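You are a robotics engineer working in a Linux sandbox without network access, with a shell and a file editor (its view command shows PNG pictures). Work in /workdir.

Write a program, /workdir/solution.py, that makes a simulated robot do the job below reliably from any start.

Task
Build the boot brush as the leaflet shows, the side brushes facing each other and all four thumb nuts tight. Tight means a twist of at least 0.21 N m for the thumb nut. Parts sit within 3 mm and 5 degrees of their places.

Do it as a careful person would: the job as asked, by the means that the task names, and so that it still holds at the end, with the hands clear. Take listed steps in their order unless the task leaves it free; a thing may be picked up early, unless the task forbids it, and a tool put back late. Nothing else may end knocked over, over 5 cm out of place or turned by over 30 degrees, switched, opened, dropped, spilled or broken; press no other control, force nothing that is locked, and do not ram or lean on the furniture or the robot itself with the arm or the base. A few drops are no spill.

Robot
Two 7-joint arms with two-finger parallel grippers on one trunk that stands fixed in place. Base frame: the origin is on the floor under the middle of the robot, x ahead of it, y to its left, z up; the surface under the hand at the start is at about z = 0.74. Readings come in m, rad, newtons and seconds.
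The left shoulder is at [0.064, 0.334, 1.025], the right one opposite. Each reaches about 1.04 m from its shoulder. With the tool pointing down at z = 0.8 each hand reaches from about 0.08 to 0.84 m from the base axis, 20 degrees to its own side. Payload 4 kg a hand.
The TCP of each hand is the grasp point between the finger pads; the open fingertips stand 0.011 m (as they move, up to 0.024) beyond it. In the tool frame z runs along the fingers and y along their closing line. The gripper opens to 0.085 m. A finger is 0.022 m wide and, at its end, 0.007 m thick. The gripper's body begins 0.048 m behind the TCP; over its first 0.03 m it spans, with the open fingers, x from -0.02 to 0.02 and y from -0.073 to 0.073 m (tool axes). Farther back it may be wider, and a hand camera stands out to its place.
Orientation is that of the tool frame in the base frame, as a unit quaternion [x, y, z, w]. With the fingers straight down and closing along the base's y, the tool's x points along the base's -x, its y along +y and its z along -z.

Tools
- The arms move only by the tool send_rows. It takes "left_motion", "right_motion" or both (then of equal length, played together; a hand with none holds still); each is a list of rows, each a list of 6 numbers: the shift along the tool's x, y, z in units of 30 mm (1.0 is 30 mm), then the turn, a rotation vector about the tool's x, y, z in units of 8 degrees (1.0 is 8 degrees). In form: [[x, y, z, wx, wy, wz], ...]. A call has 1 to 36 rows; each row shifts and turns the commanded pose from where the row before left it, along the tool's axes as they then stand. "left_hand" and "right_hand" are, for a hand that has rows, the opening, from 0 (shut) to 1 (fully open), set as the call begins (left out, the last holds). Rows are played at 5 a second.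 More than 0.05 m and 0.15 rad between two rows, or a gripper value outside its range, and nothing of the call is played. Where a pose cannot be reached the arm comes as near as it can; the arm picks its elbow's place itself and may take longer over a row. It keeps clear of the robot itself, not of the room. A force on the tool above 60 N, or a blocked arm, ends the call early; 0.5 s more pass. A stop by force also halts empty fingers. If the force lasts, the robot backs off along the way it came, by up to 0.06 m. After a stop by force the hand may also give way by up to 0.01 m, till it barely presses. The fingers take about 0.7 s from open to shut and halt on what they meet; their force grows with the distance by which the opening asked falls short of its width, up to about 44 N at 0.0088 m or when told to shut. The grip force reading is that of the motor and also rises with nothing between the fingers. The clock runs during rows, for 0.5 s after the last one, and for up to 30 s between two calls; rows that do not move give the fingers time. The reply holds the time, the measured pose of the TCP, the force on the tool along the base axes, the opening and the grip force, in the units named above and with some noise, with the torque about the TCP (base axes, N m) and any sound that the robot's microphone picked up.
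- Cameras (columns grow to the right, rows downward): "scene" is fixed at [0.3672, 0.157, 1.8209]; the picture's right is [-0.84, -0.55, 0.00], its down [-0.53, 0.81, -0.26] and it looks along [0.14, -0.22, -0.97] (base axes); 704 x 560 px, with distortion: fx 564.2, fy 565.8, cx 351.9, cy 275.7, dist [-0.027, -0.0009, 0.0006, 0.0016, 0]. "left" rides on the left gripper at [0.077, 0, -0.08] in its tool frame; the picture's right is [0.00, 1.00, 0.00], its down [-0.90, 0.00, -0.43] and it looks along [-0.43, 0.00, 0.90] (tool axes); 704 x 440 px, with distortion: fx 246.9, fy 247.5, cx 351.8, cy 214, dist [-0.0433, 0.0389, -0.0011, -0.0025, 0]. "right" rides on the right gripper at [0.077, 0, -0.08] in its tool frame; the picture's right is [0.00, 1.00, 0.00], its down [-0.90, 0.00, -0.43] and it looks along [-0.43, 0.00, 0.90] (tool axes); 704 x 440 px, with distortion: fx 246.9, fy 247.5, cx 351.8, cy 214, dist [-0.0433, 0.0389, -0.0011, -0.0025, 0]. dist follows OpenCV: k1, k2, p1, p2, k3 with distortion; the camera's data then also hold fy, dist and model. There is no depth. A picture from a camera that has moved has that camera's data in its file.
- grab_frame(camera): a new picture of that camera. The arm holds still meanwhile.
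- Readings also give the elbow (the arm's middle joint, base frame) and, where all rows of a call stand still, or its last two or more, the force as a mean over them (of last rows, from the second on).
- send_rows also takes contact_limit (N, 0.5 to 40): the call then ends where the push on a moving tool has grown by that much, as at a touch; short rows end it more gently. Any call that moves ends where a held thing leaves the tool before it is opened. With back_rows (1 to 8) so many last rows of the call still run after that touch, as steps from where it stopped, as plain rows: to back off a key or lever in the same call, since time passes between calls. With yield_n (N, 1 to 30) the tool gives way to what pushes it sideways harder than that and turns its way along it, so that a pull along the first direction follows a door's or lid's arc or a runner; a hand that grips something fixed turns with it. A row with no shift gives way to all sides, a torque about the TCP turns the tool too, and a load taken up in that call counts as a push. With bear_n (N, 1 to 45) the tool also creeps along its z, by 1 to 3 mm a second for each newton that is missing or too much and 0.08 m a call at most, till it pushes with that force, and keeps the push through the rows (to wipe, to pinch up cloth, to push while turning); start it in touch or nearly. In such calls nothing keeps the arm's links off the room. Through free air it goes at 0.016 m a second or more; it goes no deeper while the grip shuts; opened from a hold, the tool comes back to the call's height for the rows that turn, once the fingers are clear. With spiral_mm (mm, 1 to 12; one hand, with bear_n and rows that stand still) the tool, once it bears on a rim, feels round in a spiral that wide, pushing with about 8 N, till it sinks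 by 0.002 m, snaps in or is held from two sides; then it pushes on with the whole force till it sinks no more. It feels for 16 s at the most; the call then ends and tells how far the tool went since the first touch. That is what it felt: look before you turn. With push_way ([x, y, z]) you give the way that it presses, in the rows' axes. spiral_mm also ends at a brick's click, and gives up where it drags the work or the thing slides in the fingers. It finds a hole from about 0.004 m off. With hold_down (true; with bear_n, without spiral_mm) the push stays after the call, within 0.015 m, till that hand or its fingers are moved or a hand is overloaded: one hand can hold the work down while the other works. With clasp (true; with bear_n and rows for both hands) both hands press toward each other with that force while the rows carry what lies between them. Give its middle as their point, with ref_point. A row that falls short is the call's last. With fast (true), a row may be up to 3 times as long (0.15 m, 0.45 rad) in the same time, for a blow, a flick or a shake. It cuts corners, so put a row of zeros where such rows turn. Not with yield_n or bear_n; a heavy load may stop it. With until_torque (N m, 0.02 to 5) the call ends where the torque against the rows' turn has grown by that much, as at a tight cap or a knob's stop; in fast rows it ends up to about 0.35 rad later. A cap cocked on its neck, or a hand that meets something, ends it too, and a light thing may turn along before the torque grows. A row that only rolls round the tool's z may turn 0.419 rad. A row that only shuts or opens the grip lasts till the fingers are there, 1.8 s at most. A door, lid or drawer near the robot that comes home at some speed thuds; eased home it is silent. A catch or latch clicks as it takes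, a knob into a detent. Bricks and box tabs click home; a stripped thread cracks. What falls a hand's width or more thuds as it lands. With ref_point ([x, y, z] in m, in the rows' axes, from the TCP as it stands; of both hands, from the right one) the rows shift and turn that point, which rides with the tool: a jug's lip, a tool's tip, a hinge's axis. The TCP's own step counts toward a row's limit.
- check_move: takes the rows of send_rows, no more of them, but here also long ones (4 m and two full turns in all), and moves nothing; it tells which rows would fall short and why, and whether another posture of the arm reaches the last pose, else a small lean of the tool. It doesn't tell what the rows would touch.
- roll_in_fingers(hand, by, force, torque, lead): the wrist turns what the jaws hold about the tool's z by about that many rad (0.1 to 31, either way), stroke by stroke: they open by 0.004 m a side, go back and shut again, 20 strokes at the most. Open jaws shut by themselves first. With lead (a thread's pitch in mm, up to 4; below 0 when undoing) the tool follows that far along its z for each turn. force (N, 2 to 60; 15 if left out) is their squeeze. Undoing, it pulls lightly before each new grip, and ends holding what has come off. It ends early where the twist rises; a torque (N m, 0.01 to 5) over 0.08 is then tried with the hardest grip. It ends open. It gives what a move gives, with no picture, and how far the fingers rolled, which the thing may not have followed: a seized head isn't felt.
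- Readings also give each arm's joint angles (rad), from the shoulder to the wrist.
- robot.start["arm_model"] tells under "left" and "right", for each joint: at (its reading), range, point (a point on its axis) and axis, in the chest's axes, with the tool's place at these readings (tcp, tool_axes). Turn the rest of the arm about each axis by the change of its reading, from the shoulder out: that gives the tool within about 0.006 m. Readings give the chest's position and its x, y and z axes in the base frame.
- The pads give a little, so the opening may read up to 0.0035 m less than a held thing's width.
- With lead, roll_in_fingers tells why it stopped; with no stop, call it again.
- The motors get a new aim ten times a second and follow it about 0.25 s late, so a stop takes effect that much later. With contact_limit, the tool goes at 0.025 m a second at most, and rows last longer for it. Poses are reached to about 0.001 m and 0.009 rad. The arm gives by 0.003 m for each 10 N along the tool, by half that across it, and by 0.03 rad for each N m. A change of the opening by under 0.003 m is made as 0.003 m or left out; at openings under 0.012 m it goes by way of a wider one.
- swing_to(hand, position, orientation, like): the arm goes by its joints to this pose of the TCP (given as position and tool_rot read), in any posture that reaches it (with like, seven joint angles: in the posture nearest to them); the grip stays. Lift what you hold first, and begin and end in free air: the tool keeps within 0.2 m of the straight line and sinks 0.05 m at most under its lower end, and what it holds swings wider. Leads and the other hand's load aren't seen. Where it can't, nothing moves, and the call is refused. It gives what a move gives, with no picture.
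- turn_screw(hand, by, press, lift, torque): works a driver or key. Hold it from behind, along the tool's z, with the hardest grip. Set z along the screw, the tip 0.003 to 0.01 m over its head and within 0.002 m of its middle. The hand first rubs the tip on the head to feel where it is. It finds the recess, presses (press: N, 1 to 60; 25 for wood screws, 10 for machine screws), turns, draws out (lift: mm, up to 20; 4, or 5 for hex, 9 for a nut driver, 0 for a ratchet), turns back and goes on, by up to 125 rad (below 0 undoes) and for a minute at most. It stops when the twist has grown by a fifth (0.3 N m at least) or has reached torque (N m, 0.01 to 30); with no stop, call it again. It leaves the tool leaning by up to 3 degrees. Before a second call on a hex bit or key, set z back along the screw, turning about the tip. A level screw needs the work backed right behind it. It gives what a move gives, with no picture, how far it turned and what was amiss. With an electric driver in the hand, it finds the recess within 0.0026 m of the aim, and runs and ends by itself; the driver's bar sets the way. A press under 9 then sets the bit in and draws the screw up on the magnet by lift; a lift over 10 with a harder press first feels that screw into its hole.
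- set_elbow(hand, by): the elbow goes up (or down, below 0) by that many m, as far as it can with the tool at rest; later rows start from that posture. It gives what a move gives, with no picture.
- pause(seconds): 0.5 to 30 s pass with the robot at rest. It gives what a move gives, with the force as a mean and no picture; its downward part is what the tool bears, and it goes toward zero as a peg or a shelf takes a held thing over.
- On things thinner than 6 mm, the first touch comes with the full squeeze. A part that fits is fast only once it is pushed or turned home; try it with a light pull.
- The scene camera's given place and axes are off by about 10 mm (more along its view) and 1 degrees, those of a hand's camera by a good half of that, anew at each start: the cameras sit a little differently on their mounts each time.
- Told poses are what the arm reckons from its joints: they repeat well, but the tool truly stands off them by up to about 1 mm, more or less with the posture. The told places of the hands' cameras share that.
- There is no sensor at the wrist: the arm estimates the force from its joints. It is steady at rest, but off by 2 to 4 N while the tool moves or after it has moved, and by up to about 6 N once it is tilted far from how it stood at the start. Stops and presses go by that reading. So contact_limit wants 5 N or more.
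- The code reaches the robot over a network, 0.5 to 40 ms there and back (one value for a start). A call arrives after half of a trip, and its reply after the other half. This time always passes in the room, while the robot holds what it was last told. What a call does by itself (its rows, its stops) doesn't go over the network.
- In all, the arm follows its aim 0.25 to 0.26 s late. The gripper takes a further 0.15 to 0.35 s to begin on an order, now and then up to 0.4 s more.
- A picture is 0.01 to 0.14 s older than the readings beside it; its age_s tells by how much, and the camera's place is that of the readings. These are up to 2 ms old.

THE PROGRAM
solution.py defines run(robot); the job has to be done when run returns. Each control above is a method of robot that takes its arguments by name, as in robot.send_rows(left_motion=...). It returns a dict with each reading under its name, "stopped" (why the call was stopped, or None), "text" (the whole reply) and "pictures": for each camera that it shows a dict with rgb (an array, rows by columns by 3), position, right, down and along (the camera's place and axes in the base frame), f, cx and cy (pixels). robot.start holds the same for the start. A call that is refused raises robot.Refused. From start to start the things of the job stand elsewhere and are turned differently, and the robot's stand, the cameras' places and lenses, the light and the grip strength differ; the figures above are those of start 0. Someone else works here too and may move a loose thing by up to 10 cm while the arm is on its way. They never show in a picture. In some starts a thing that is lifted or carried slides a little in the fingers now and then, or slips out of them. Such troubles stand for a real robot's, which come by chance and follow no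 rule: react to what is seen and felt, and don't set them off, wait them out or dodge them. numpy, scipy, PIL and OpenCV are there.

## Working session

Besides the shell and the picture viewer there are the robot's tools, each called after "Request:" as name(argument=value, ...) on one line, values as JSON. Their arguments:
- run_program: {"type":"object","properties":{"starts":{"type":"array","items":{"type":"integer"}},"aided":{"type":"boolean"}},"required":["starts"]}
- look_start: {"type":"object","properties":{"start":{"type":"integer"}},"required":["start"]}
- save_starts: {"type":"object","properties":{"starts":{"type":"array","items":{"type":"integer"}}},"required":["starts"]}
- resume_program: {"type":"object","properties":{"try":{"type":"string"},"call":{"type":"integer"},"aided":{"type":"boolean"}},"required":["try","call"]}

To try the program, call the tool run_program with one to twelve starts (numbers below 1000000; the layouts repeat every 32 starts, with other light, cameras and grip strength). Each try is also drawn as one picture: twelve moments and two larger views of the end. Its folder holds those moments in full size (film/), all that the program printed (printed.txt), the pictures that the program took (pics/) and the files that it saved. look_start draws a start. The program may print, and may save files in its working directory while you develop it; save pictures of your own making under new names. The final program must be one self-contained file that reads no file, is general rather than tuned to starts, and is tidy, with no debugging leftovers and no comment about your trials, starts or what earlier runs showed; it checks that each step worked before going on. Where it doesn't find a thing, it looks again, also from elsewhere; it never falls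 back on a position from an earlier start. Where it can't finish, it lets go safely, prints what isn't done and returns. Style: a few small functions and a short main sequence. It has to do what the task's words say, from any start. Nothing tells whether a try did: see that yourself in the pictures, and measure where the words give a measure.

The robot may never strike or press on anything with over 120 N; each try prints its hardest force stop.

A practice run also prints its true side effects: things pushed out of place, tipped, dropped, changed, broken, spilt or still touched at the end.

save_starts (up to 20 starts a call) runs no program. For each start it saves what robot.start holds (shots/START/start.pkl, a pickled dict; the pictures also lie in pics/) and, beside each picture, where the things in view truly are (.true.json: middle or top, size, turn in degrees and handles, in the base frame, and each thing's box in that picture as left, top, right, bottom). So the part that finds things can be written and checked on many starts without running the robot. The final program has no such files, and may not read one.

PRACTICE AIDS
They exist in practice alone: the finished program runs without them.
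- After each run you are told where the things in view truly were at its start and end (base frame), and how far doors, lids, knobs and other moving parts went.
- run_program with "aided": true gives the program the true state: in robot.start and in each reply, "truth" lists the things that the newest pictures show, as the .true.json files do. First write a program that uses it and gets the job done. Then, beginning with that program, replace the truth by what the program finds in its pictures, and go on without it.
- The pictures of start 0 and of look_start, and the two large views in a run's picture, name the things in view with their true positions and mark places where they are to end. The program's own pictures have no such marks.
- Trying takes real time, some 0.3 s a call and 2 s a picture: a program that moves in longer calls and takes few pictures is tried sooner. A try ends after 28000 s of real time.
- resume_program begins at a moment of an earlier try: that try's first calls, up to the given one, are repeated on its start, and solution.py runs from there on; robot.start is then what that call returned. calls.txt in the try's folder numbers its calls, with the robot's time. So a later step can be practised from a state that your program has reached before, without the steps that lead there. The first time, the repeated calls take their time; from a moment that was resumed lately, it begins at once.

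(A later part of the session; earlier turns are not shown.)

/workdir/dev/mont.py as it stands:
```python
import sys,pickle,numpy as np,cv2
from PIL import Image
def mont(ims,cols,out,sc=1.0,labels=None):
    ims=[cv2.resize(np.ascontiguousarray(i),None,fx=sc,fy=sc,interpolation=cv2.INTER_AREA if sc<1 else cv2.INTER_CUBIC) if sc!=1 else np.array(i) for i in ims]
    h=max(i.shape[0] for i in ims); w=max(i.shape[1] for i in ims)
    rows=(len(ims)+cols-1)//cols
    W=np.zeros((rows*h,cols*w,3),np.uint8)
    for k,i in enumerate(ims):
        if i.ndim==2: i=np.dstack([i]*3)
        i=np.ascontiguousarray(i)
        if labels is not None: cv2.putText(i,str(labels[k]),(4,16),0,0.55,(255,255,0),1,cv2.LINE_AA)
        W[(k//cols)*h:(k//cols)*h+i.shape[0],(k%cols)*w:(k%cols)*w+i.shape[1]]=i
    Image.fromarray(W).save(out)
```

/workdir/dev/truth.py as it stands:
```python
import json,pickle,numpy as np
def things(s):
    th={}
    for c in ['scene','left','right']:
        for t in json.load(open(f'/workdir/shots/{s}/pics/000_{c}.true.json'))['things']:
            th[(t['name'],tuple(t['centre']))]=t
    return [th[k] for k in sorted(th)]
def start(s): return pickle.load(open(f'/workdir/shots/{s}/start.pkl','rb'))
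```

```bash
mkdir -p /workdir/dev/src; cd /workdir/dev/src; cat > 10_geometry.py <<'EOF'
"""Builds the boot brush as its leaflet shows: sole brushes, mud bar, spacers, side brushes, thumb nuts.

Things are found by fitting their shapes to the hand cameras' pictures, after each camera has been
calibrated on the base plate. Poses are 4 x 4 matrices in metres; shapes are written in millimetres.
"""
from dataclasses import dataclass, field
from itertools import product

import cv2
import numpy as np
from scipy.spatial.transform import Rotation

MM = 0.001
DEG = np.pi / 180
inv = np.linalg.inv
norm = np.linalg.norm


class Setback(Exception):
    """A step did not work; it may be tried again after a new look."""


# ---------------------------------------------------------------- geometry

def pose(position=(0, 0, 0), turn=(0, 0, 0)):
    """The pose with this position and this rotation vector."""
    matrix = np.eye(4)
    matrix[:3, :3] = cv2.Rodrigues(np.array(turn, float))[0]
    matrix[:3, 3] = position
    return matrix


def spin(angle):
    return pose(turn=(0, 0, angle))


def raised(frame, height):
    return pose((0, 0, height)) @ frame


def turn_of(frame):
    return Rotation.from_matrix(frame[:3, :3]).as_rotvec()


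def heading(frame):
    return np.arctan2(frame[1, 0], frame[0, 0])


def slant(frame):
    """How far the frame's z axis stands off the upward direction."""
    return np.arccos(np.clip(frame[2, 2], -1, 1))


def wrap(angle):
    return (angle + np.pi) % (2 * np.pi) - np.pi


def apply(frame, points):
    return np.asarray(points) @ frame[:3, :3].T + frame[:3, 3]


def unit(vectors):
    return vectors / np.maximum(norm(vectors, axis=-1, keepdims=True), 1e-12)


def nudged(frame, step, pivot):
    """The frame after a shift and a turn (six numbers) along the axes of the pivot."""
    return pivot @ pose(step[:3], step[3:]) @ inv(pivot) @ frame


DOWN = pose(turn=(0, np.pi, 0))


EOF
cat > 20_shapes.py <<'EOF'
# ---------------------------------------------------------------- shapes

UNSEEN, BLUE, GREEN, WOOD, RUST, BLACK, WHITE, BRASS, STEEL, HOLE = range(10)


class Solid:
    """A convex upright prism of one colour. A HOLE is only the mouth of a bore."""

    def __init__(self, outline, low, high, colour, sharp=True):
        outline = np.asarray(outline, float)
        self.colour = colour
        bottom, top = (np.c_[outline, np.full(len(outline), z)] * MM for z in (low, high))
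        self.corners = np.r_[bottom, top]
        up = np.array([0, 0, 1.0])
        sides = unit(np.cross(np.roll(top, -1, 0) - top, up))
        self.normals = np.r_[sides, [up, -up]]
        self.offsets = np.r_[(sides * top).sum(1), high * MM, -low * MM]
        self.edges = []
        for k in range(len(outline) if sharp else 0):
            following = (k + 1) % len(outline)
            self.add_edge(top[k], top[following], sides[k], up, crease=True)
            if high > low:
                self.add_edge(bottom[k], bottom[following], sides[k], -up, crease=False)
                self.add_edge(bottom[k], top[k], sides[k], sides[k - 1], crease=False)

    def add_edge(self, start, end, face, other_face, crease):
        """Samples an edge: point, direction, both faces' normals, colour, whether it shows as a crease."""
        length = norm(end - start)
        count = int(np.clip(length / (2.5 * MM), 1, 24))
        for share in (np.arange(count) + 0.5) / count:
            self.edges.append(np.r_[start + share * (end - start), (end - start) / length,
                                    face, other_face, self.colour, crease])

    def hides(self, points, eye):
        """Which of the points this solid hides from the eye."""
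        depth = self.offsets - 0.2 * MM - points @ self.normals.T
        rate = (eye - points) @ self.normals.T
        crossing = depth / np.where(abs(rate) < 1e-12, 1e-12, rate)
        enter = np.where(rate < 0, crossing, 0).max(1)
        leave = np.where(rate >= 0, crossing, 1).min(1)
        return np.maximum(enter, 0) < np.minimum(leave, 1)


def box(xs, ys, zs, colour=BLACK, sharp=True):
    (x0, x1), (y0, y1) = sorted(xs), sorted(ys)
    return Solid([(x0, y0), (x1, y0), (x1, y1), (x0, y1)], *zs, colour, sharp)


def rod(x, y, diameter, zs, colour, sharp=True):
    angles = np.linspace(0, 2 * np.pi, 12 if diameter < 12 else 32, endpoint=False)
    radius = diameter / 2 / np.cos(angles[1] / 2)
    return Solid(np.c_[x + radius * np.cos(angles), y + radius * np.sin(angles)], *zs, colour, sharp)


def bore(x, y, diameter, z):
    return rod(x, y, diameter, (z, z), HOLE)


@dataclass(eq=False)
class Kind:
    """A kind of thing. Its frame lies under its middle, x along its length; the fingers close along y."""
    name: str
    solids: list
    colour: int                 # the colour that gives it away
    period: float               # it looks the same after this turn about z; 0 if it is round
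    count: int = 1
    sides: tuple = (0, 0)       # y of the faces that the fingers take
    tip_height: float = 0       # of the fingertips over its underside
    grip_offsets: tuple = (0,)  # where along x it may be taken
    entry: float = 0            # how far it slides down its pins, posts or slots

    def __post_init__(self):
        self.edges = np.array([edge for solid in self.solids for edge in solid.edges])
        self.corners = np.concatenate([solid.corners for solid in self.solids])
        self.middle = (self.corners.min(0) + self.corners.max(0)) / 2
        self.size = np.ptp(self.corners, axis=0)
        self.width = (self.sides[1] - self.sides[0]) * MM


PLATE = 12
PINS = list(product((-62, 0, 62), (-36, 36)))
POSTS = list(product((-66.6, 53.4), (-100, 100)))
SLOT = -114.2

BASE = Kind("base", [box((-130.3, 92.3), (-124.7, 124.7), (0, PLATE - 0.3), GREEN)]
            + [rod(x, y, 7, (24, 25), WHITE) for x, y in PINS]
            + [rod(x, y, 8, (PLATE, 87), GREEN, sharp=False) for x, y in POSTS]
            + [rod(x, y, 8, (87, 97), WHITE) for x, y in POSTS]
            + [rod(x, y, 6.4, (97, 101), WHITE) for x, y in POSTS]
            + [box((SLOT - 8, SLOT + 8), (58 * s, 77.5 * s), (PLATE, 42), GREEN, sharp=False) for s in (-1, 1)],
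            GREEN, 2 * np.pi)
SOLE = Kind("sole brush", [box((-55, 55), (-18, 18), (0, 14), WOOD),
                           box((-53, 53), (-16, 16), (14, 38), BLACK, sharp=False)],
            BLACK, np.pi, 3, (-18, 18), 3, (0, -15, 15), 14)
BAR = Kind("mud bar", [box((-70, 70), (-2, 2), (0, 46), STEEL)], STEEL, np.pi, 1, (-2, 2), 26, (0, -20, 20, -40, 40), 30)
BLOCK = Kind("bar block", [box((-35, 35), (-20, 20), (0, 8), WOOD), box((-35, 35), (-8, 8), (8, 26), WOOD)], WOOD, np.pi)
SPACER = Kind("spacer", [rod(0, 0, 22, (0, 35), WHITE), bore(0, 0, 9.5, 35)], WHITE, 0, 4, (-11, 11), 22, (0,), 89)
SIDE = Kind("side brush", [box((-85, 85), (-12.5, 12.5), (0, 40), WOOD),
                           box((-78, 78), (12.5, 42), (4, 36), RUST, sharp=False),
                           bore(-60, 0, 9.5, 40), bore(60, 0, 9.5, 40)],
            RUST, 2 * np.pi, 2, (-12.5, 42.5), 18, (0, -20, 20), 54)
NUT = Kind("thumb nut", [rod(0, 0, 30, (0, 17), BRASS), bore(0, 0, 9, 17)], BRASS, 0, 4, (-15, 15), 4, (0,), 14)


def fingertip(width):
    """How far the fingertips stand beyond the TCP at this opening."""
    return np.sqrt((57.1 * MM) ** 2 - (width / 2 - 4.9 * MM) ** 2) - 31.8 * MM


def gripper(width):
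    """The hand at this opening, as boxes in the tool frame."""
    half, tip = width / 2 / MM, fingertip(width) / MM
    solids = [box((-20, 20), (-66, 66), (-78, -48), sharp=False),
              box((-38, 38), (-48, 48), (-150, -70), sharp=False)]
    for s in (-1, 1):
        solids += [box((-11, 11), (s * half, s * (half + 8)), (tip - 20, tip), sharp=False),
                   box((-13, 13), (s * half, s * (half + 16)), (tip - 42, tip - 20), sharp=False),
                   box((-20, 20), (s * (half * 0.6 + 5), s * (half + 33)), (-60, tip - 38), sharp=False)]
    return solids


@dataclass(eq=False)
class Thing:
    kind: Kind
    pose: np.ndarray

    @property
    def middle(self):
        return apply(self.pose, self.kind.middle)


EOF
cat > 30_vision.py <<'EOF'
# ---------------------------------------------------------------- vision

CAMERA = pose((0.077, 0, -0.08), (0, -25.5 * DEG, 0)) @ spin(np.pi / 2)
ON_TABLE = np.array([10 * MM, 10 * MM, 0, 0, 0, 10 * DEG])


def agreement_table():
    """How well each seen colour (column) speaks for a shape's colour (row)."""
    table = np.full((HOLE + 1, HOLE + 1), -1.0)
    np.fill_diagonal(table, 1)
    for drawn, seen, value in [(BLACK, WOOD, 0.5), (BLACK, WHITE, 0), (BLACK, BLUE, -0.4), (BLACK, RUST, 0),
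                               (RUST, WOOD, 0.2), (RUST, BLACK, 0.5), (RUST, BLUE, -0.4), (RUST, WHITE, 0),
                               (WOOD, WHITE, 0.2), (WOOD, RUST, 0), (WOOD, BLACK, -0.3), (WOOD, BRASS, -0.3),
                               (GREEN, BLACK, 0.3), (GREEN, WHITE, 0), (BRASS, BLACK, 0), (BRASS, WOOD, 0),
                               (BRASS, RUST, 0), (WHITE, WOOD, -0.3), (STEEL, WHITE, 1), (STEEL, BLUE, -0.2)]:
        table[drawn, seen] = value
    table[HOLE] = 0.5
    table[HOLE, [BLUE, GREEN]] = 0
    table[:, UNSEEN] = table[UNSEEN] = 0
    return table


AGREEMENT = agreement_table()


def colours_of(rgb):
    """Names each pixel's colour. The blue table is the reference for light and colour cast."""
    logs = np.log(cv2.GaussianBlur(rgb.astype(np.float32), (0, 0), 0.7) + 8)
    red, green, blue = logs.transpose(2, 0, 1)
    tones = np.dstack([red - blue, green - (red + blue) / 2, logs.mean(2)])
    lit = tones[tones[..., 2] > np.percentile(tones[..., 2], 45)]
    table = np.median(lit[lit[:, 0] < np.percentile(lit[:, 0], 4) + 0.1], axis=0)
    warm, greenish, light = (tones - table).transpose(2, 0, 1)
    rules = [((light < -1.35) & (warm < 1), BLACK),
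             ((warm > 0.5) & (greenish > 0.06 + 0.08 * warm), BRASS),
             ((warm < 0.5) & (greenish > 0.05) & (light < 0), GREEN),
             (warm < 0.15, BLUE), (warm < 0.48, WHITE), (warm < 1, WOOD)]
    return np.select(*zip(*rules), RUST).astype(np.uint8)


class View:
    """A hand camera's picture, with the tool's pose as it was taken."""

    def __init__(self, hand, picture):
        self.hand, self.rgb = hand, picture["rgb"].astype(np.float32)
        self.focal = np.array([picture["f"], picture["fy"]])
        self.centre = np.array([picture["cx"], picture["cy"]])
        self.lens = np.array(picture["dist"], float)
        axes = Rotation.from_matrix(np.c_[picture["right"], picture["down"], picture["along"]])
        self.tool = pose(hand.pose[:3, 3], axes.as_rotvec()) @ pose(turn=-turn_of(CAMERA))
        self.colours = colours_of(picture["rgb"])
        self.fingers = gripper(hand.width)

    @property
    def camera(self):
        return self.tool @ self.hand.mount

    def distort(self, flat):
        k1, k2, p1, p2, k3 = self.lens
        x, y = flat.T
        r = np.minimum(x * x + y * y, 2.5)
        gain = 1 + r * (k1 + r * (k2 + r * k3))
        return np.c_[x * gain + 2 * p1 * x * y + p2 * (r + 2 * x * x), y * gain + 2 * p2 * x * y + p1 * (r + 2 * y * y)]

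    def pixels(self, local):
        """The pixels of points that are given in the camera's frame."""
        flat = np.clip(local[:, :2] / np.maximum(local[:, 2:], 5 * MM), -8, 8)
        return self.distort(flat) * self.focal + self.centre

    def project(self, points):
        return self.pixels(apply(inv(self.camera), points))

    def on_level(self, pixels, z):
        """Where the rays of these pixels meet the height z."""
        seen = (np.asarray(pixels, float) - self.centre) / self.focal
        flat = seen.copy()
        for _ in range(15):
            flat += 0.7 * (seen - self.distort(flat))
        rays = np.c_[flat, np.ones(len(flat))] @ self.camera[:3, :3].T
        eye = self.camera[:3, 3]
        return eye + rays * ((z - eye[2]) / np.minimum(rays[:, 2:], -0.05))

    def draw(self, solids, frame):
        """The solids' colours as the camera would see them, and the window of the picture that they lie in."""
        local = apply(inv(self.camera) @ frame, np.concatenate([solid.corners for solid in solids]))
        pixels, ranges = self.pixels(local), norm(local, axis=1)
        limits = self.colours.shape[::-1]
        low = np.clip(pixels.min(0) - 6, 0, np.subtract(limits, 1)).astype(int)
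        high = np.clip(pixels.max(0) + 7, low + 1, limits).astype(int)
        drawing = np.zeros((high - low)[::-1], np.uint8)
        ends = np.cumsum([len(solid.corners) for solid in solids])
        spans = [(slice(end - len(solid.corners), end), solid.colour) for end, solid in zip(ends, solids)]
        for span, colour in sorted(spans, key=lambda item: -ranges[item[0]].max()):
            cv2.fillConvexPoly(drawing, cv2.convexHull(((pixels[span] - low) * 16).astype(np.int32)), colour, shift=4)
        return drawing, (slice(low[1], high[1]), slice(low[0], high[0]))

    def without(self, things=(), margin=2):
        """The picture's colours, with the fingers and these things made UNSEEN."""
        cover = np.zeros_like(self.colours)
        for solids, frame in [(self.fingers, self.tool)] + [(thing.kind.solids, thing.pose) for thing in things]:
            drawing, window = self.draw(solids, frame)
            cover[window] |= drawing
        return np.where(cv2.dilate(cover, np.ones((2 * margin + 1,) * 2, np.uint8)) > 0, UNSEEN, self.colours)


def match_colours(view, colours, kind, frame, steps, pivot, rounds=4):
    """Moves the shape, by ever smaller multiples of the steps, to where its colours agree best with the picture."""
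    def score(trial):
        drawing, window = view.draw(kind.solids, trial)
        return AGREEMENT[drawing, colours[window]].sum() * norm(apply(trial, kind.middle) - view.camera[:3, 3]) ** 1.5

    best, offset = score(frame), np.zeros(6)
    for scale in 0.5 ** np.arange(rounds):
        for _ in range(6):
            before = best
            for step, sign in product(steps, (scale, -scale)):
                value = score(nudged(frame, offset + sign * step, pivot))
                if value > best:
                    best, offset = value, offset + sign * step
            if best == before:
                break
    return nudged(frame, offset, pivot), best


def likeness(view, colours, kind, frame):
    """The shape's agreement with the picture (up to 1), the share of it that is seen, and the share of ground round it."""
    drawing, window = view.draw(kind.solids, frame)
    seen = colours[window]
    inside = (drawing > 0) & (seen != UNSEEN)
    near, far = (cv2.dilate(drawing, np.ones((size, size), np.uint8)) > 0 for size in (5, 11))
    ring = seen[far & ~near & (seen != UNSEEN)]
    whole = cv2.contourArea(cv2.convexHull(view.project(apply(frame, kind.corners)).astype(np.float32)))
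    return (AGREEMENT[drawing, seen].sum() / max(inside.sum(), 1), inside.sum() / max(whole, 1),
            np.isin(ring, (BLUE, GREEN)).sum() / max(len(ring), 1))


def edges_in_sight(view, kind, frame, others):
    """The samples of the shape's edges that show in the picture, their pixels and their outward directions there."""
    eye = apply(inv(frame), view.camera[:3, 3])
    edges = kind.edges
    facing = [((eye - edges[:, :3]) * edges[:, k:k + 3]).sum(1) > 0 for k in (6, 9)]
    shows = (facing[0] != facing[1]) | (facing[0] & (edges[:, 13] > 0))
    edges = edges[np.where(edges[:, 12] == HOLE, facing[1], shows)]
    for solids, place in [(kind.solids, frame), (view.fingers, view.tool)] + [(o.kind.solids, o.pose) for o in others]:
        into = inv(place) @ frame
        for solid in solids:
            if solid.colour != HOLE and len(edges):
                edges = edges[~solid.hides(apply(into, edges[:, :3]), apply(into, eye))]
    pixels = view.project(apply(frame, edges[:, :3]))
    along = unit(view.project(apply(frame, edges[:, :3] + 0.2 * MM * edges[:, 3:6])) - pixels)
    inside = ((pixels > 8) & (pixels < np.subtract(view.colours.shape[::-1], 9))).all(1)
    return edges[inside], pixels[inside], (along[:, ::-1] * (1, -1))[inside]


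def seek_edges(view, pixels, normals, reach):
    """How far off, along its normal, the picture's edge lies from each pixel, and how clear that edge is."""
    offsets = np.arange(-reach - 2, reach + 2.01, 0.25)
    profile = 0
    for aside in (-0.8, 0, 0.8):
        spots = (pixels + aside * normals[:, ::-1] * (1, -1))[:, None] + offsets[:, None] * normals[:, None]
        profile = profile + cv2.remap(view.rgb, spots.astype(np.float32), None, cv2.INTER_CUBIC) / 3
    slope, offsets = norm(profile[:, 4:] - profile[:, :-4], axis=2), offsets[2:-2]
    peaks = (slope >= np.roll(slope, 1, 1)) & (slope >= np.roll(slope, -1, 1)) & (abs(offsets) <= reach)
    merit = np.where(peaks, np.sqrt(slope) * np.exp(-0.7 * (offsets / reach) ** 2), 0)
    best = merit.argmax(1)
    strength = np.where(merit.max(1) > 0, slope[np.arange(len(best)), best], 0)
    weights = np.maximum(slope - 0.7 * strength[:, None], 0) * (abs(offsets - offsets[best, None]) <= 1.25)
    return weights @ offsets / np.maximum(weights.sum(1), 1e-9), np.clip((strength - 3) / 12, 0, 1)


def edge_pairs(view, kind, frame, others, reach):
    """Points on the shape's edges, the pixels where they are found, the normals there, and weights."""
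    edges, pixels, normals = edges_in_sight(view, kind, frame, others)
    offsets, weights = seek_edges(view, pixels, normals, reach) if len(edges) else (np.zeros(0), np.zeros(0))
    return edges[:, :3], pixels + offsets[:, None] * normals, normals, weights


def solve(misses, weights, guess, spread, tolerance):
    """Robust least squares over the pixel misses; the spread says how far each unknown may be from zero."""
    free = np.flatnonzero(spread)
    for _ in range(4):
        miss = misses(guess)
        slopes = np.array([(misses(guess + 1e-5 * np.eye(len(guess))[k]) - miss) / 1e-5 for k in free])
        trust = weights / (1 + (miss / tolerance) ** 2) ** 2
        prior = 1 / spread[free] ** 2
        guess = guess.copy()
        guess[free] -= np.linalg.solve((slopes * trust) @ slopes.T + np.diag(prior),
                                       (slopes * trust) @ miss + prior * guess[free])
    return guess


def fit_edges(view, kind, frame, spread=ON_TABLE, pivot=None, others=(), reaches=(4, 2.5, 1.5)):
    """Fits the shape's edges to the picture. Gives its pose and the share of its edges that are found in place."""
    pivot = pose(frame[:3, 3]) if pivot is None else pivot
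    step, to_camera = np.zeros(6), inv(view.camera)
    for reach in reaches:
        points, found, normals, weights = edge_pairs(view, kind, nudged(frame, step, pivot), others, reach)
        if len(points) < 8:
            return frame, 0.0

        def misses(trial):
            return ((view.pixels(apply(to_camera @ nudged(frame, trial, pivot), points)) - found) * normals).sum(1)

        step = solve(misses, weights, step, spread, 0.6 * reach)
    return nudged(frame, step, pivot), np.mean((abs(misses(step)) < 0.8) & (weights > 0.2))


def table_steps(kind):
    steps = np.diag([6 * MM, 6 * MM, 0, 0, 0, 8 * DEG])
    return steps[[0, 1, 5] if kind.period else [0, 1]]


def blobs(view, colours, kind, z):
    """The middles, at height z, of the patches of this kind's colour that are large enough, largest first."""
    metres = (view.camera[2, 3] - z) / view.focal[0]
    gap = np.ones((1 + 2 * int(3 * MM / metres),) * 2, np.uint8)
    mask = cv2.morphologyEx((colours == kind.colour).astype(np.uint8), cv2.MORPH_CLOSE, gap)
    mask = cv2.morphologyEx(mask, cv2.MORPH_OPEN, gap)
    found = []
    for outline in cv2.findContours(mask, cv2.RETR_EXTERNAL, cv2.CHAIN_APPROX_SIMPLE)[0]:
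        points = view.on_level(outline[:, 0], z)[:, :2].astype(np.float32)
        moments = cv2.moments(points[:, None])
        if 0.2 < moments["m00"] / np.prod(kind.size[:2]) < 12:
            found.append((moments["m00"], np.array([moments["m10"], moments["m01"]]) / moments["m00"]))
    return [middle for _, middle in sorted(found, key=lambda item: -item[0])]


def match_at(view, colours, kind, middle, rest):
    """The best pose of a shape that lies near this place in the given resting pose, at any heading."""
    trials = []
    for angle in np.arange(0, kind.period, 20 * DEG) if kind.period else [0]:
        frame = spin(angle) @ rest
        frame[:2, 3] += middle - apply(frame, kind.middle)[:2]
        trials.append(match_colours(view, colours, kind, frame, table_steps(kind), pose((*middle, 0)), rounds=1))
    best = sorted(trials, key=lambda trial: -trial[1])[:2]
    refined = [match_colours(view, colours, kind, frame, table_steps(kind), pose(apply(frame, kind.middle)))
               for frame, _ in best]
    return max(refined, key=lambda trial: trial[1])[0]


def find_base(view, table):
    """The base plate's pose in one picture, or None. Its pins and posts tell which way round it lies."""
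    colours = view.without(margin=12)
    loose = np.array([10 * MM, 10 * MM, 6 * MM, 0.7 * DEG, 0.7 * DEG, 5 * DEG])
    for middle in blobs(view, colours, BASE, table + PLATE * MM)[:1]:
        rough = match_at(view, colours, BASE, middle, pose((0, 0, table)))
        pivot = pose(apply(rough, BASE.middle))
        fits = []
        for angle in np.arange(4) * np.pi / 2:
            frame = pivot @ spin(angle) @ inv(pivot) @ rough
            frame = match_colours(view, colours, BASE, frame, table_steps(BASE), pivot)[0]
            fits.append(fit_edges(view, BASE, frame, loose, reaches=(6, 4, 2.5, 1.5)))
        fits.sort(key=lambda fit: -fit[1])
        if fits[0][1] > max(0.5, fits[1][1] + 0.08):
            return fits[0][0]
    return None


def fit_mount(views, bases, table):
    """The camera's true place on the hand and the base's pose, from views with a first fit of the base in each."""
    hand = views[0].hand
    base = pose((*bases[0][:2, 3], table)) @ spin(heading(bases[0]))
    spread = np.r_[[8 * MM] * 3, [0.7 * DEG] * 3, 30 * MM, 30 * MM, 0.5 * MM, 0, 0, 5 * DEG]
    step, told = np.zeros(12), hand.mount

    def misses(trial):
        mount, frame = told @ pose(trial[:3], trial[3:6]), base @ pose(trial[6:9], trial[9:])
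        return np.concatenate([((view.pixels(apply(inv(view.tool @ mount) @ frame, points)) - found) * normals).sum(1)
                               for view, (points, found, normals, _) in zip(views, pairs)])

    pairs = [edge_pairs(view, BASE, frame, (), 1.5) for view, frame in zip(views, bases)]
    for tolerance in (30, 5, 1.5, 1):
        step = solve(misses, np.concatenate([pair[3] for pair in pairs]), step, spread, tolerance)
    return told @ pose(step[:3], step[3:6]), base @ pose(step[6:9], step[9:]), np.median(abs(misses(step)))


EOF
cat > 40_arm.py <<'EOF'
# ---------------------------------------------------------------- arms

UPPER_ARM, FOREARM, WRIST_TO_TCP = 0.4208, 0.3144, 0.3095
REACH = 0.727
FULL_OPENING = 0.085
STILL = [0.0] * 6


def lean_of(tool):
    """The rotation vector that leans a tool from straight down to how it stands."""
    axis = np.cross((0, 0, -1), tool[:3, 2])
    return unit(axis) * np.arccos(np.clip(-tool[2, 2], -1, 1))


def yaw_of(tool):
    return heading(pose(turn=-lean_of(tool)) @ tool @ DOWN)


def tool_at(position, yaw, lean=(0, 0, 0)):
    return pose(position, lean) @ spin(yaw) @ DOWN


class Hand:
    """One arm with its gripper and its camera."""

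    def __init__(self, robot, side):
        self.robot, self.side, self.reading = robot, side, robot.start
        self.sign = 1 if side == "left" else -1
        point = robot.start["arm_model"][side]["point"]
        self.shoulder = np.add(robot.start["chest position"], (*point[0][:2], point[1][2]))
        self.mount = CAMERA

    def read(self, name):
        return np.array(self.reading[f"{self.side}_{name}"])

    @property
    def pose(self):
        return pose(self.read("position"), Rotation.from_quat(self.read("tool_rot")).as_rotvec())

    @property
    def width(self):
        return float(self.read("width"))

    def posture(self, tools):
        """For tool poses, with the elbow up: the wrist's distance from the shoulder, its bend and its roll."""
        along, across = tools[..., :3, 2], tools[..., :3, 0]
        wrist = tools[..., :3, 3] - WRIST_TO_TCP * along - self.shoulder
        distance, outward = norm(wrist, axis=-1, keepdims=True), unit(wrist)
        upward = unit((0, 0, 1) - outward * outward[..., 2:])
        cosine = np.clip((distance ** 2 + FOREARM ** 2 - UPPER_ARM ** 2) / (2 * distance * FOREARM), -1, 1)
        forearm = outward * cosine - upward * np.sqrt(1 - cosine ** 2)
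        roll = np.arctan2((forearm * np.cross(along, across)).sum(-1), (forearm * across).sum(-1))
        return distance[..., 0], np.arccos(np.clip((forearm * along).sum(-1), -1, 1)), -self.sign * roll

    def reaches(self, tools):
        """Which of these tool poses the arm takes with room left in its joints."""
        distance, bend, roll = self.posture(tools)
        ahead = tools[..., 0, 3] - WRIST_TO_TCP * tools[..., 0, 2]
        return ((0.32 < distance) & (distance < REACH) & (ahead > 0.27) & (0.4 < bend) & (bend < 1.85)
                & (-2.1 < roll) & (roll < 2.7))

    def within_reach(self, tool):
        """The tool pose, drawn in toward the shoulder on its level if it is too far."""
        wrist = tool[:3, 3] - WRIST_TO_TCP * tool[:3, 2] - self.shoulder
        excess = norm(wrist[:2]) - np.sqrt(max(REACH ** 2 - wrist[2] ** 2, 0.01))
        return pose((*(-max(excess, 0) * unit(wrist[:2])), 0)) @ tool

    def rolled(self, tool, roll):
        """The tool pose, turned about its own z to this angle of the last joint."""
        return tool @ spin(self.sign * (roll - self.posture(tool)[2]))

    def send(self, rows, width=None, **options):
        """Plays the rows and tells why they were stopped, if they were."""
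        if width is not None:
            options[f"{self.side}_hand"] = float(np.clip(width / FULL_OPENING, 0, 1))
        for first in range(0, len(rows), 36):
            self.reading = self.robot.send_rows(**{f"{self.side}_motion": rows[first:first + 36]}, **options)
            if self.reading["stopped"]:
                break
        return self.reading["stopped"]

    def rows(self, waypoints, stride=40 * MM):
        """Rows that lead in straight lines from where the tool is through the waypoints."""
        rows, here = [], self.pose
        for target in waypoints:
            shift, turn = target[:3, 3] - here[:3, 3], turn_of(inv(here) @ target)
            count = int(max(1, np.ceil(norm(shift) / stride), np.ceil(norm(turn) / 0.14)))
            for _ in range(count):
                local = here[:3, :3].T @ shift / count
                rows.append([*map(float, local / (30 * MM)), *map(float, turn / count / (8 * DEG))])
                here = here @ pose(local, turn / count)
        return rows

    def move(self, *waypoints, stride=40 * MM, width=None, **options):
        return self.send(self.rows(waypoints, stride) + [STILL], width, **options)

    def route(self, target, height):
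        """Waypoints to the target: up to the height, across with the wrist rolling the way that it can, and down."""
        ends = [self.within_reach(raised(tool, max(height - tool[2, 3], 0))) for tool in (self.pose, target)]
        wrists = [tool[:3, 3] - WRIST_TO_TCP * tool[:3, 2] for tool in ends]
        bearings = [np.arctan2(*(wrist - self.shoulder)[1::-1]) for wrist in wrists]
        expected = bearings[1] - bearings[0] - self.sign * (self.posture(ends[1])[2] - self.read("joint angles")[6])
        turn = expected + wrap(yaw_of(ends[1]) - yaw_of(ends[0]) - expected)
        leans = [lean_of(tool) for tool in ends]
        count = int(1 + max(norm(ends[1][:3, 3] - ends[0][:3, 3]) / (36 * MM), (abs(turn) + norm(leans[1] - leans[0])) / 0.135))
        across = []
        for share in np.arange(1, count) / count:
            tool = tool_at((0, 0, 0), yaw_of(ends[0]) + share * turn, leans[0] + share * (leans[1] - leans[0]))
            tool[:3, 3] = wrists[0] + share * (wrists[1] - wrists[0]) + WRIST_TO_TCP * tool[:3, 2]
            tool[2, 3] = ends[0][2, 3] + share * (ends[1][2, 3] - ends[0][2, 3])
            across.append(self.within_reach(tool))
        return [ends[0], *across, ends[1], target]

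    def look(self):
        return View(self, self.robot.grab_frame(camera=self.side)["pictures"][self.side])


EOF
cd /workdir; cat > dev/build.sh <<'EOF'
#!/bin/bash
# usage: build.sh [extra files appended]
cd /workdir; cat dev/src/[0-9]*.py > dev/sol.py; cat dev/sol.py "$@" > solution.py; python3 -c "import ast;ast.parse(open('solution.py').read())"
EOF
chmod +x dev/build.sh; dev/build.sh; cat > dev/off.py <<'EOF'
import sys,pickle,time; sys.path.insert(0,'/workdir/dev')
import numpy as np, cv2
from sol import *
import sol
from mont import mont
from truth import things as true_things, start
np.set_printoptions(precision=4, suppress=True, linewidth=200)
class Rob:
    def __init__(s,st): s.start=st
def overlay(view,things,sc=2,others=True,gr=False,win=None):
    im=cv2.resize(view.rgb.astype(np.uint8),None,fx=sc,fy=sc,interpolation=cv2.INTER_CUBIC)
    if gr:
        cs=cv2.findContours(cv2.resize((view.without(margin=0)==0).astype(np.uint8),None,fx=sc,fy=sc,interpolation=cv2.INTER_NEAREST),cv2.RETR_LIST,cv2.CHAIN_APPROX_NONE)[0]; cv2.drawContours(im,cs,-1,(255,255,0),1)
    for t in things:
        e,p,n=edges_in_sight(view,t.kind,t.pose,[o for o in things if o is not t] if others else [])
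        for q in p: cv2.circle(im,tuple((((q+.5)*sc-.5)*16).astype(int)),12 if sc<4 else 20,(255,0,0),-1,cv2.LINE_AA,4)
    if win is not None:
        c,r=win; x,y=((np.array(c)+.5)*sc).astype(int); r=np.broadcast_to(r,2)
        im=cv2.copyMakeBorder(im,2000,2000,2000,2000,cv2.BORDER_CONSTANT)[2000+y-r[1]:2000+y+r[1],2000+x-r[0]:2000+x+r[0]]
    return im
PAL=np.array([[90,0,90],[60,100,200],[0,140,0],[230,180,120],[200,60,0],[0,0,0],[255,255,255],[255,230,0],[128,128,128],[50,50,50]],np.uint8)
EOF
cat > dev/t7.py <<'EOF'
from off import *
bad=[];ims=[]
for s in range(32):
    st=start(s); tb=[t for t in true_things(s) if t['name'].startswith('boot')][0]; line=f'{s} '
    for side in ('left','right'):
        h=Hand(Rob(st),side); v=View(h,st['pictures'][side]); t=time.time(); b=find_base(v,0.74)
        line+=' roll %.2f/%.2f bend %.2f/%.2f '%(h.posture(h.pose)[2],h.read('joint angles')[6],h.posture(h.pose)[1],h.read('joint angles')[5]) if s<2 else ''
        line+=('   None            ' if b is None else '  %5.1f %5.1f %5.1f'%(*((apply(b,BASE.middle)[:2]-tb['centre'][:2])*1000),np.degrees(wrap(heading(b)-np.radians(tb['yaw']+90)))))+' %.1fs'%(time.time()-t)
        if s in(2,11,13,29) and side=='right': ims+=[overlay(v,[Thing(BASE,b)] if b is not None else [],1,gr=True),PAL[v.without()]]
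    print(line)
mont(ims,2,'/workdir/pics/a.png',0.9)
EOF
cd dev; python3 t7.py
```

```text
0  roll 2.38/2.38 bend 1.60/1.60     1.0  -0.3  -0.6 0.4s roll 3.13/2.44 bend 1.35/1.58   -10.4 -12.0  -0.1 0.4s
1  roll 2.97/2.82 bend 1.44/1.45    -3.0   2.3  -0.0 0.4s roll 2.98/2.44 bend 1.37/1.52     0.8   5.2  -0.7 0.4s
2    -1.1   3.4  -0.3 0.4s    1.2   4.5  -0.6 0.4s
3     0.9  -1.2   0.3 0.4s    0.2   4.5   0.1 0.4s
4    -0.9   1.7   0.4 0.4s    3.7  -8.7  -0.5 0.4s
5     1.8  10.1   0.0 0.4s    8.1  -4.0  -0.6 0.5s
6    None             0.5s    1.8  -0.6  -0.0 0.4s
7    -3.2   1.4   0.2 0.4s   -5.6   6.4   0.3 0.4s
8     8.5   3.9   0.7 0.4s    7.8   7.7   0.6 0.5s
9     2.8  -6.4   0.5 0.5s    8.2  -6.1  -0.1 0.4s
10    -5.6   2.1   0.5 0.4s   -4.6   1.8   1.0 0.5s
11   -10.7  -6.0  -0.4 0.4s   -2.7  -0.3   0.5 0.4s
12     0.1  -0.0  -0.5 0.5s    9.7  -1.7  -0.1 0.4s
13     0.8  -4.3  -0.3 0.4s   -1.5   2.7  -0.4 0.4s
14     0.0   2.6   0.5 0.5s   -8.2  -3.2   0.5 0.5s
15    -8.5  -9.8  -1.2 0.4s   None             0.4s
16     2.8   6.8   1.0 0.4s    3.3  -5.8  -0.3 0.4s
17     1.1  -3.7  -0.6 0.4s   -2.8  -7.1   0.4 0.5s
18     0.9  -1.4  -0.5 0.4s   -5.2  -5.7  -0.2 0.4s
19    -0.1  -2.4  -0.3 0.4s    0.3   0.9   0.4 0.4s
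20    -1.2  -7.6  -0.0 0.4s    3.9  -2.4   0.4 0.4s
21     3.3  -4.5  -0.0 0.4s   None             0.4s
22     1.7   2.0   0.2 0.4s    2.2  -6.6  -0.5 0.4s
23     4.3   2.5   0.7 0.4s   None             0.4s
24    -0.9   4.1   0.2 0.4s   -0.1  10.7   0.0 0.5s
25    -8.3   0.7  -0.1 0.4s   -5.9   4.2   0.5 0.4s
26    -2.7  13.1  -0.0 0.4s   -1.6  -0.1   0.4 0.4s
27     3.1   6.7   0.5 0.4s   -8.7   1.4   0.4 0.4s
28     4.3  -0.8  -0.6 0.4s   -2.8  -1.6   0.7 0.4s
29     4.9   5.2   0.2 0.4s    2.5   3.7   0.4 0.4s
30    -0.4   1.5   0.4 0.4s   -4.9  -5.4  -0.5 0.4s
31     2.0   3.4   0.3 0.4s   -5.4   5.2   0.8 0.4s
```

View /workdir/pics/a.png

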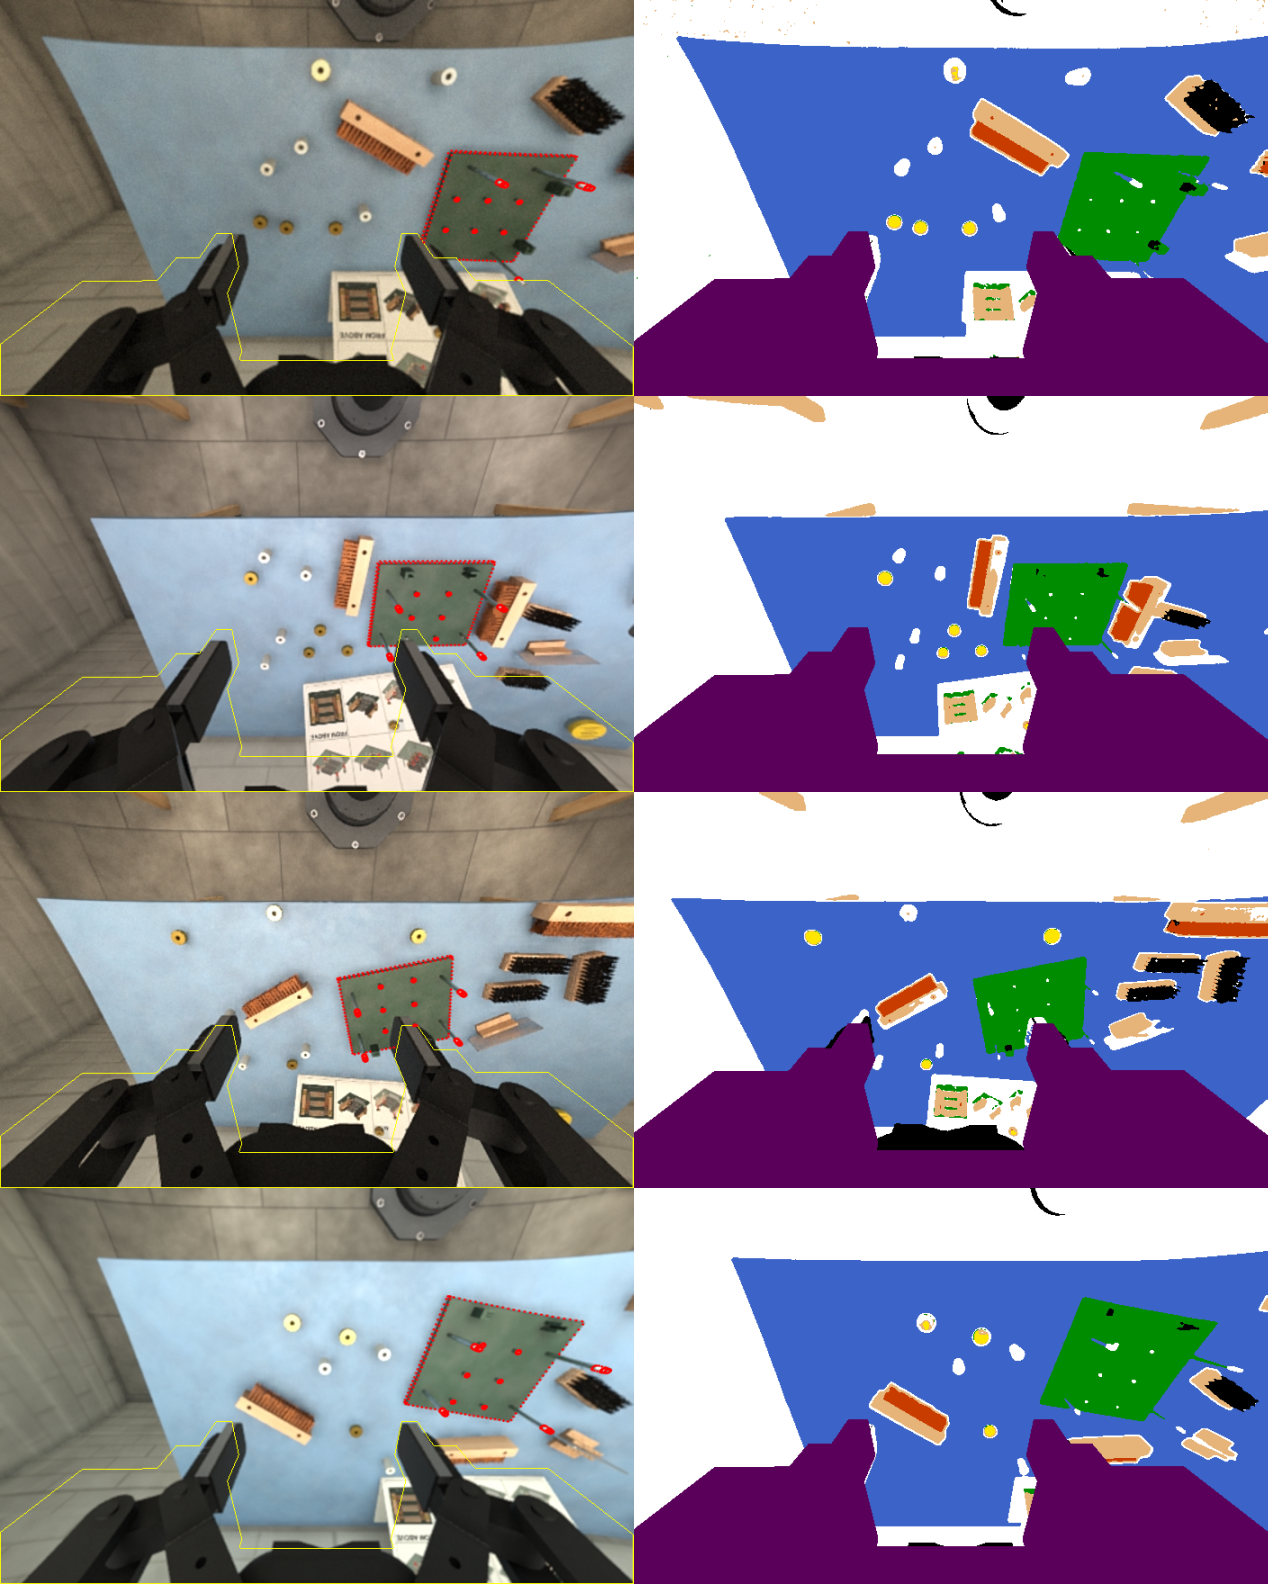

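```bash
cd /workdir; ls; ls dev dev/src runs; wc -l dev/src/*; cat dev/build.sh
```

```text
dev
pics
runs
shots
solution.py
start0
dev:
build.sh
corr0R.npy
explib.py
geo.py
mont.py
off.py
sol.py
src
t1.py
t1b.py
t2.py
t3.py
t4.py
t5.py
t6.py
t7.py
truth.py

dev/src:
10_geometry.py
20_shapes.py
30_vision.py
40_arm.py

runs:
003_start14
004_start0
005_start0
006_start0
007_start18
008_start0
   73 dev/src/10_geometry.py
  131 dev/src/20_shapes.py
  276 dev/src/30_vision.py
  117 dev/src/40_arm.py
  597 total
#!/bin/bash
# usage: build.sh [extra files appended]
cd /workdir; cat dev/src/[0-9]*.py > dev/sol.py; cat dev/sol.py "$@" > solution.py; python3 -c "import ast;ast.parse(open('solution.py').read())"
```

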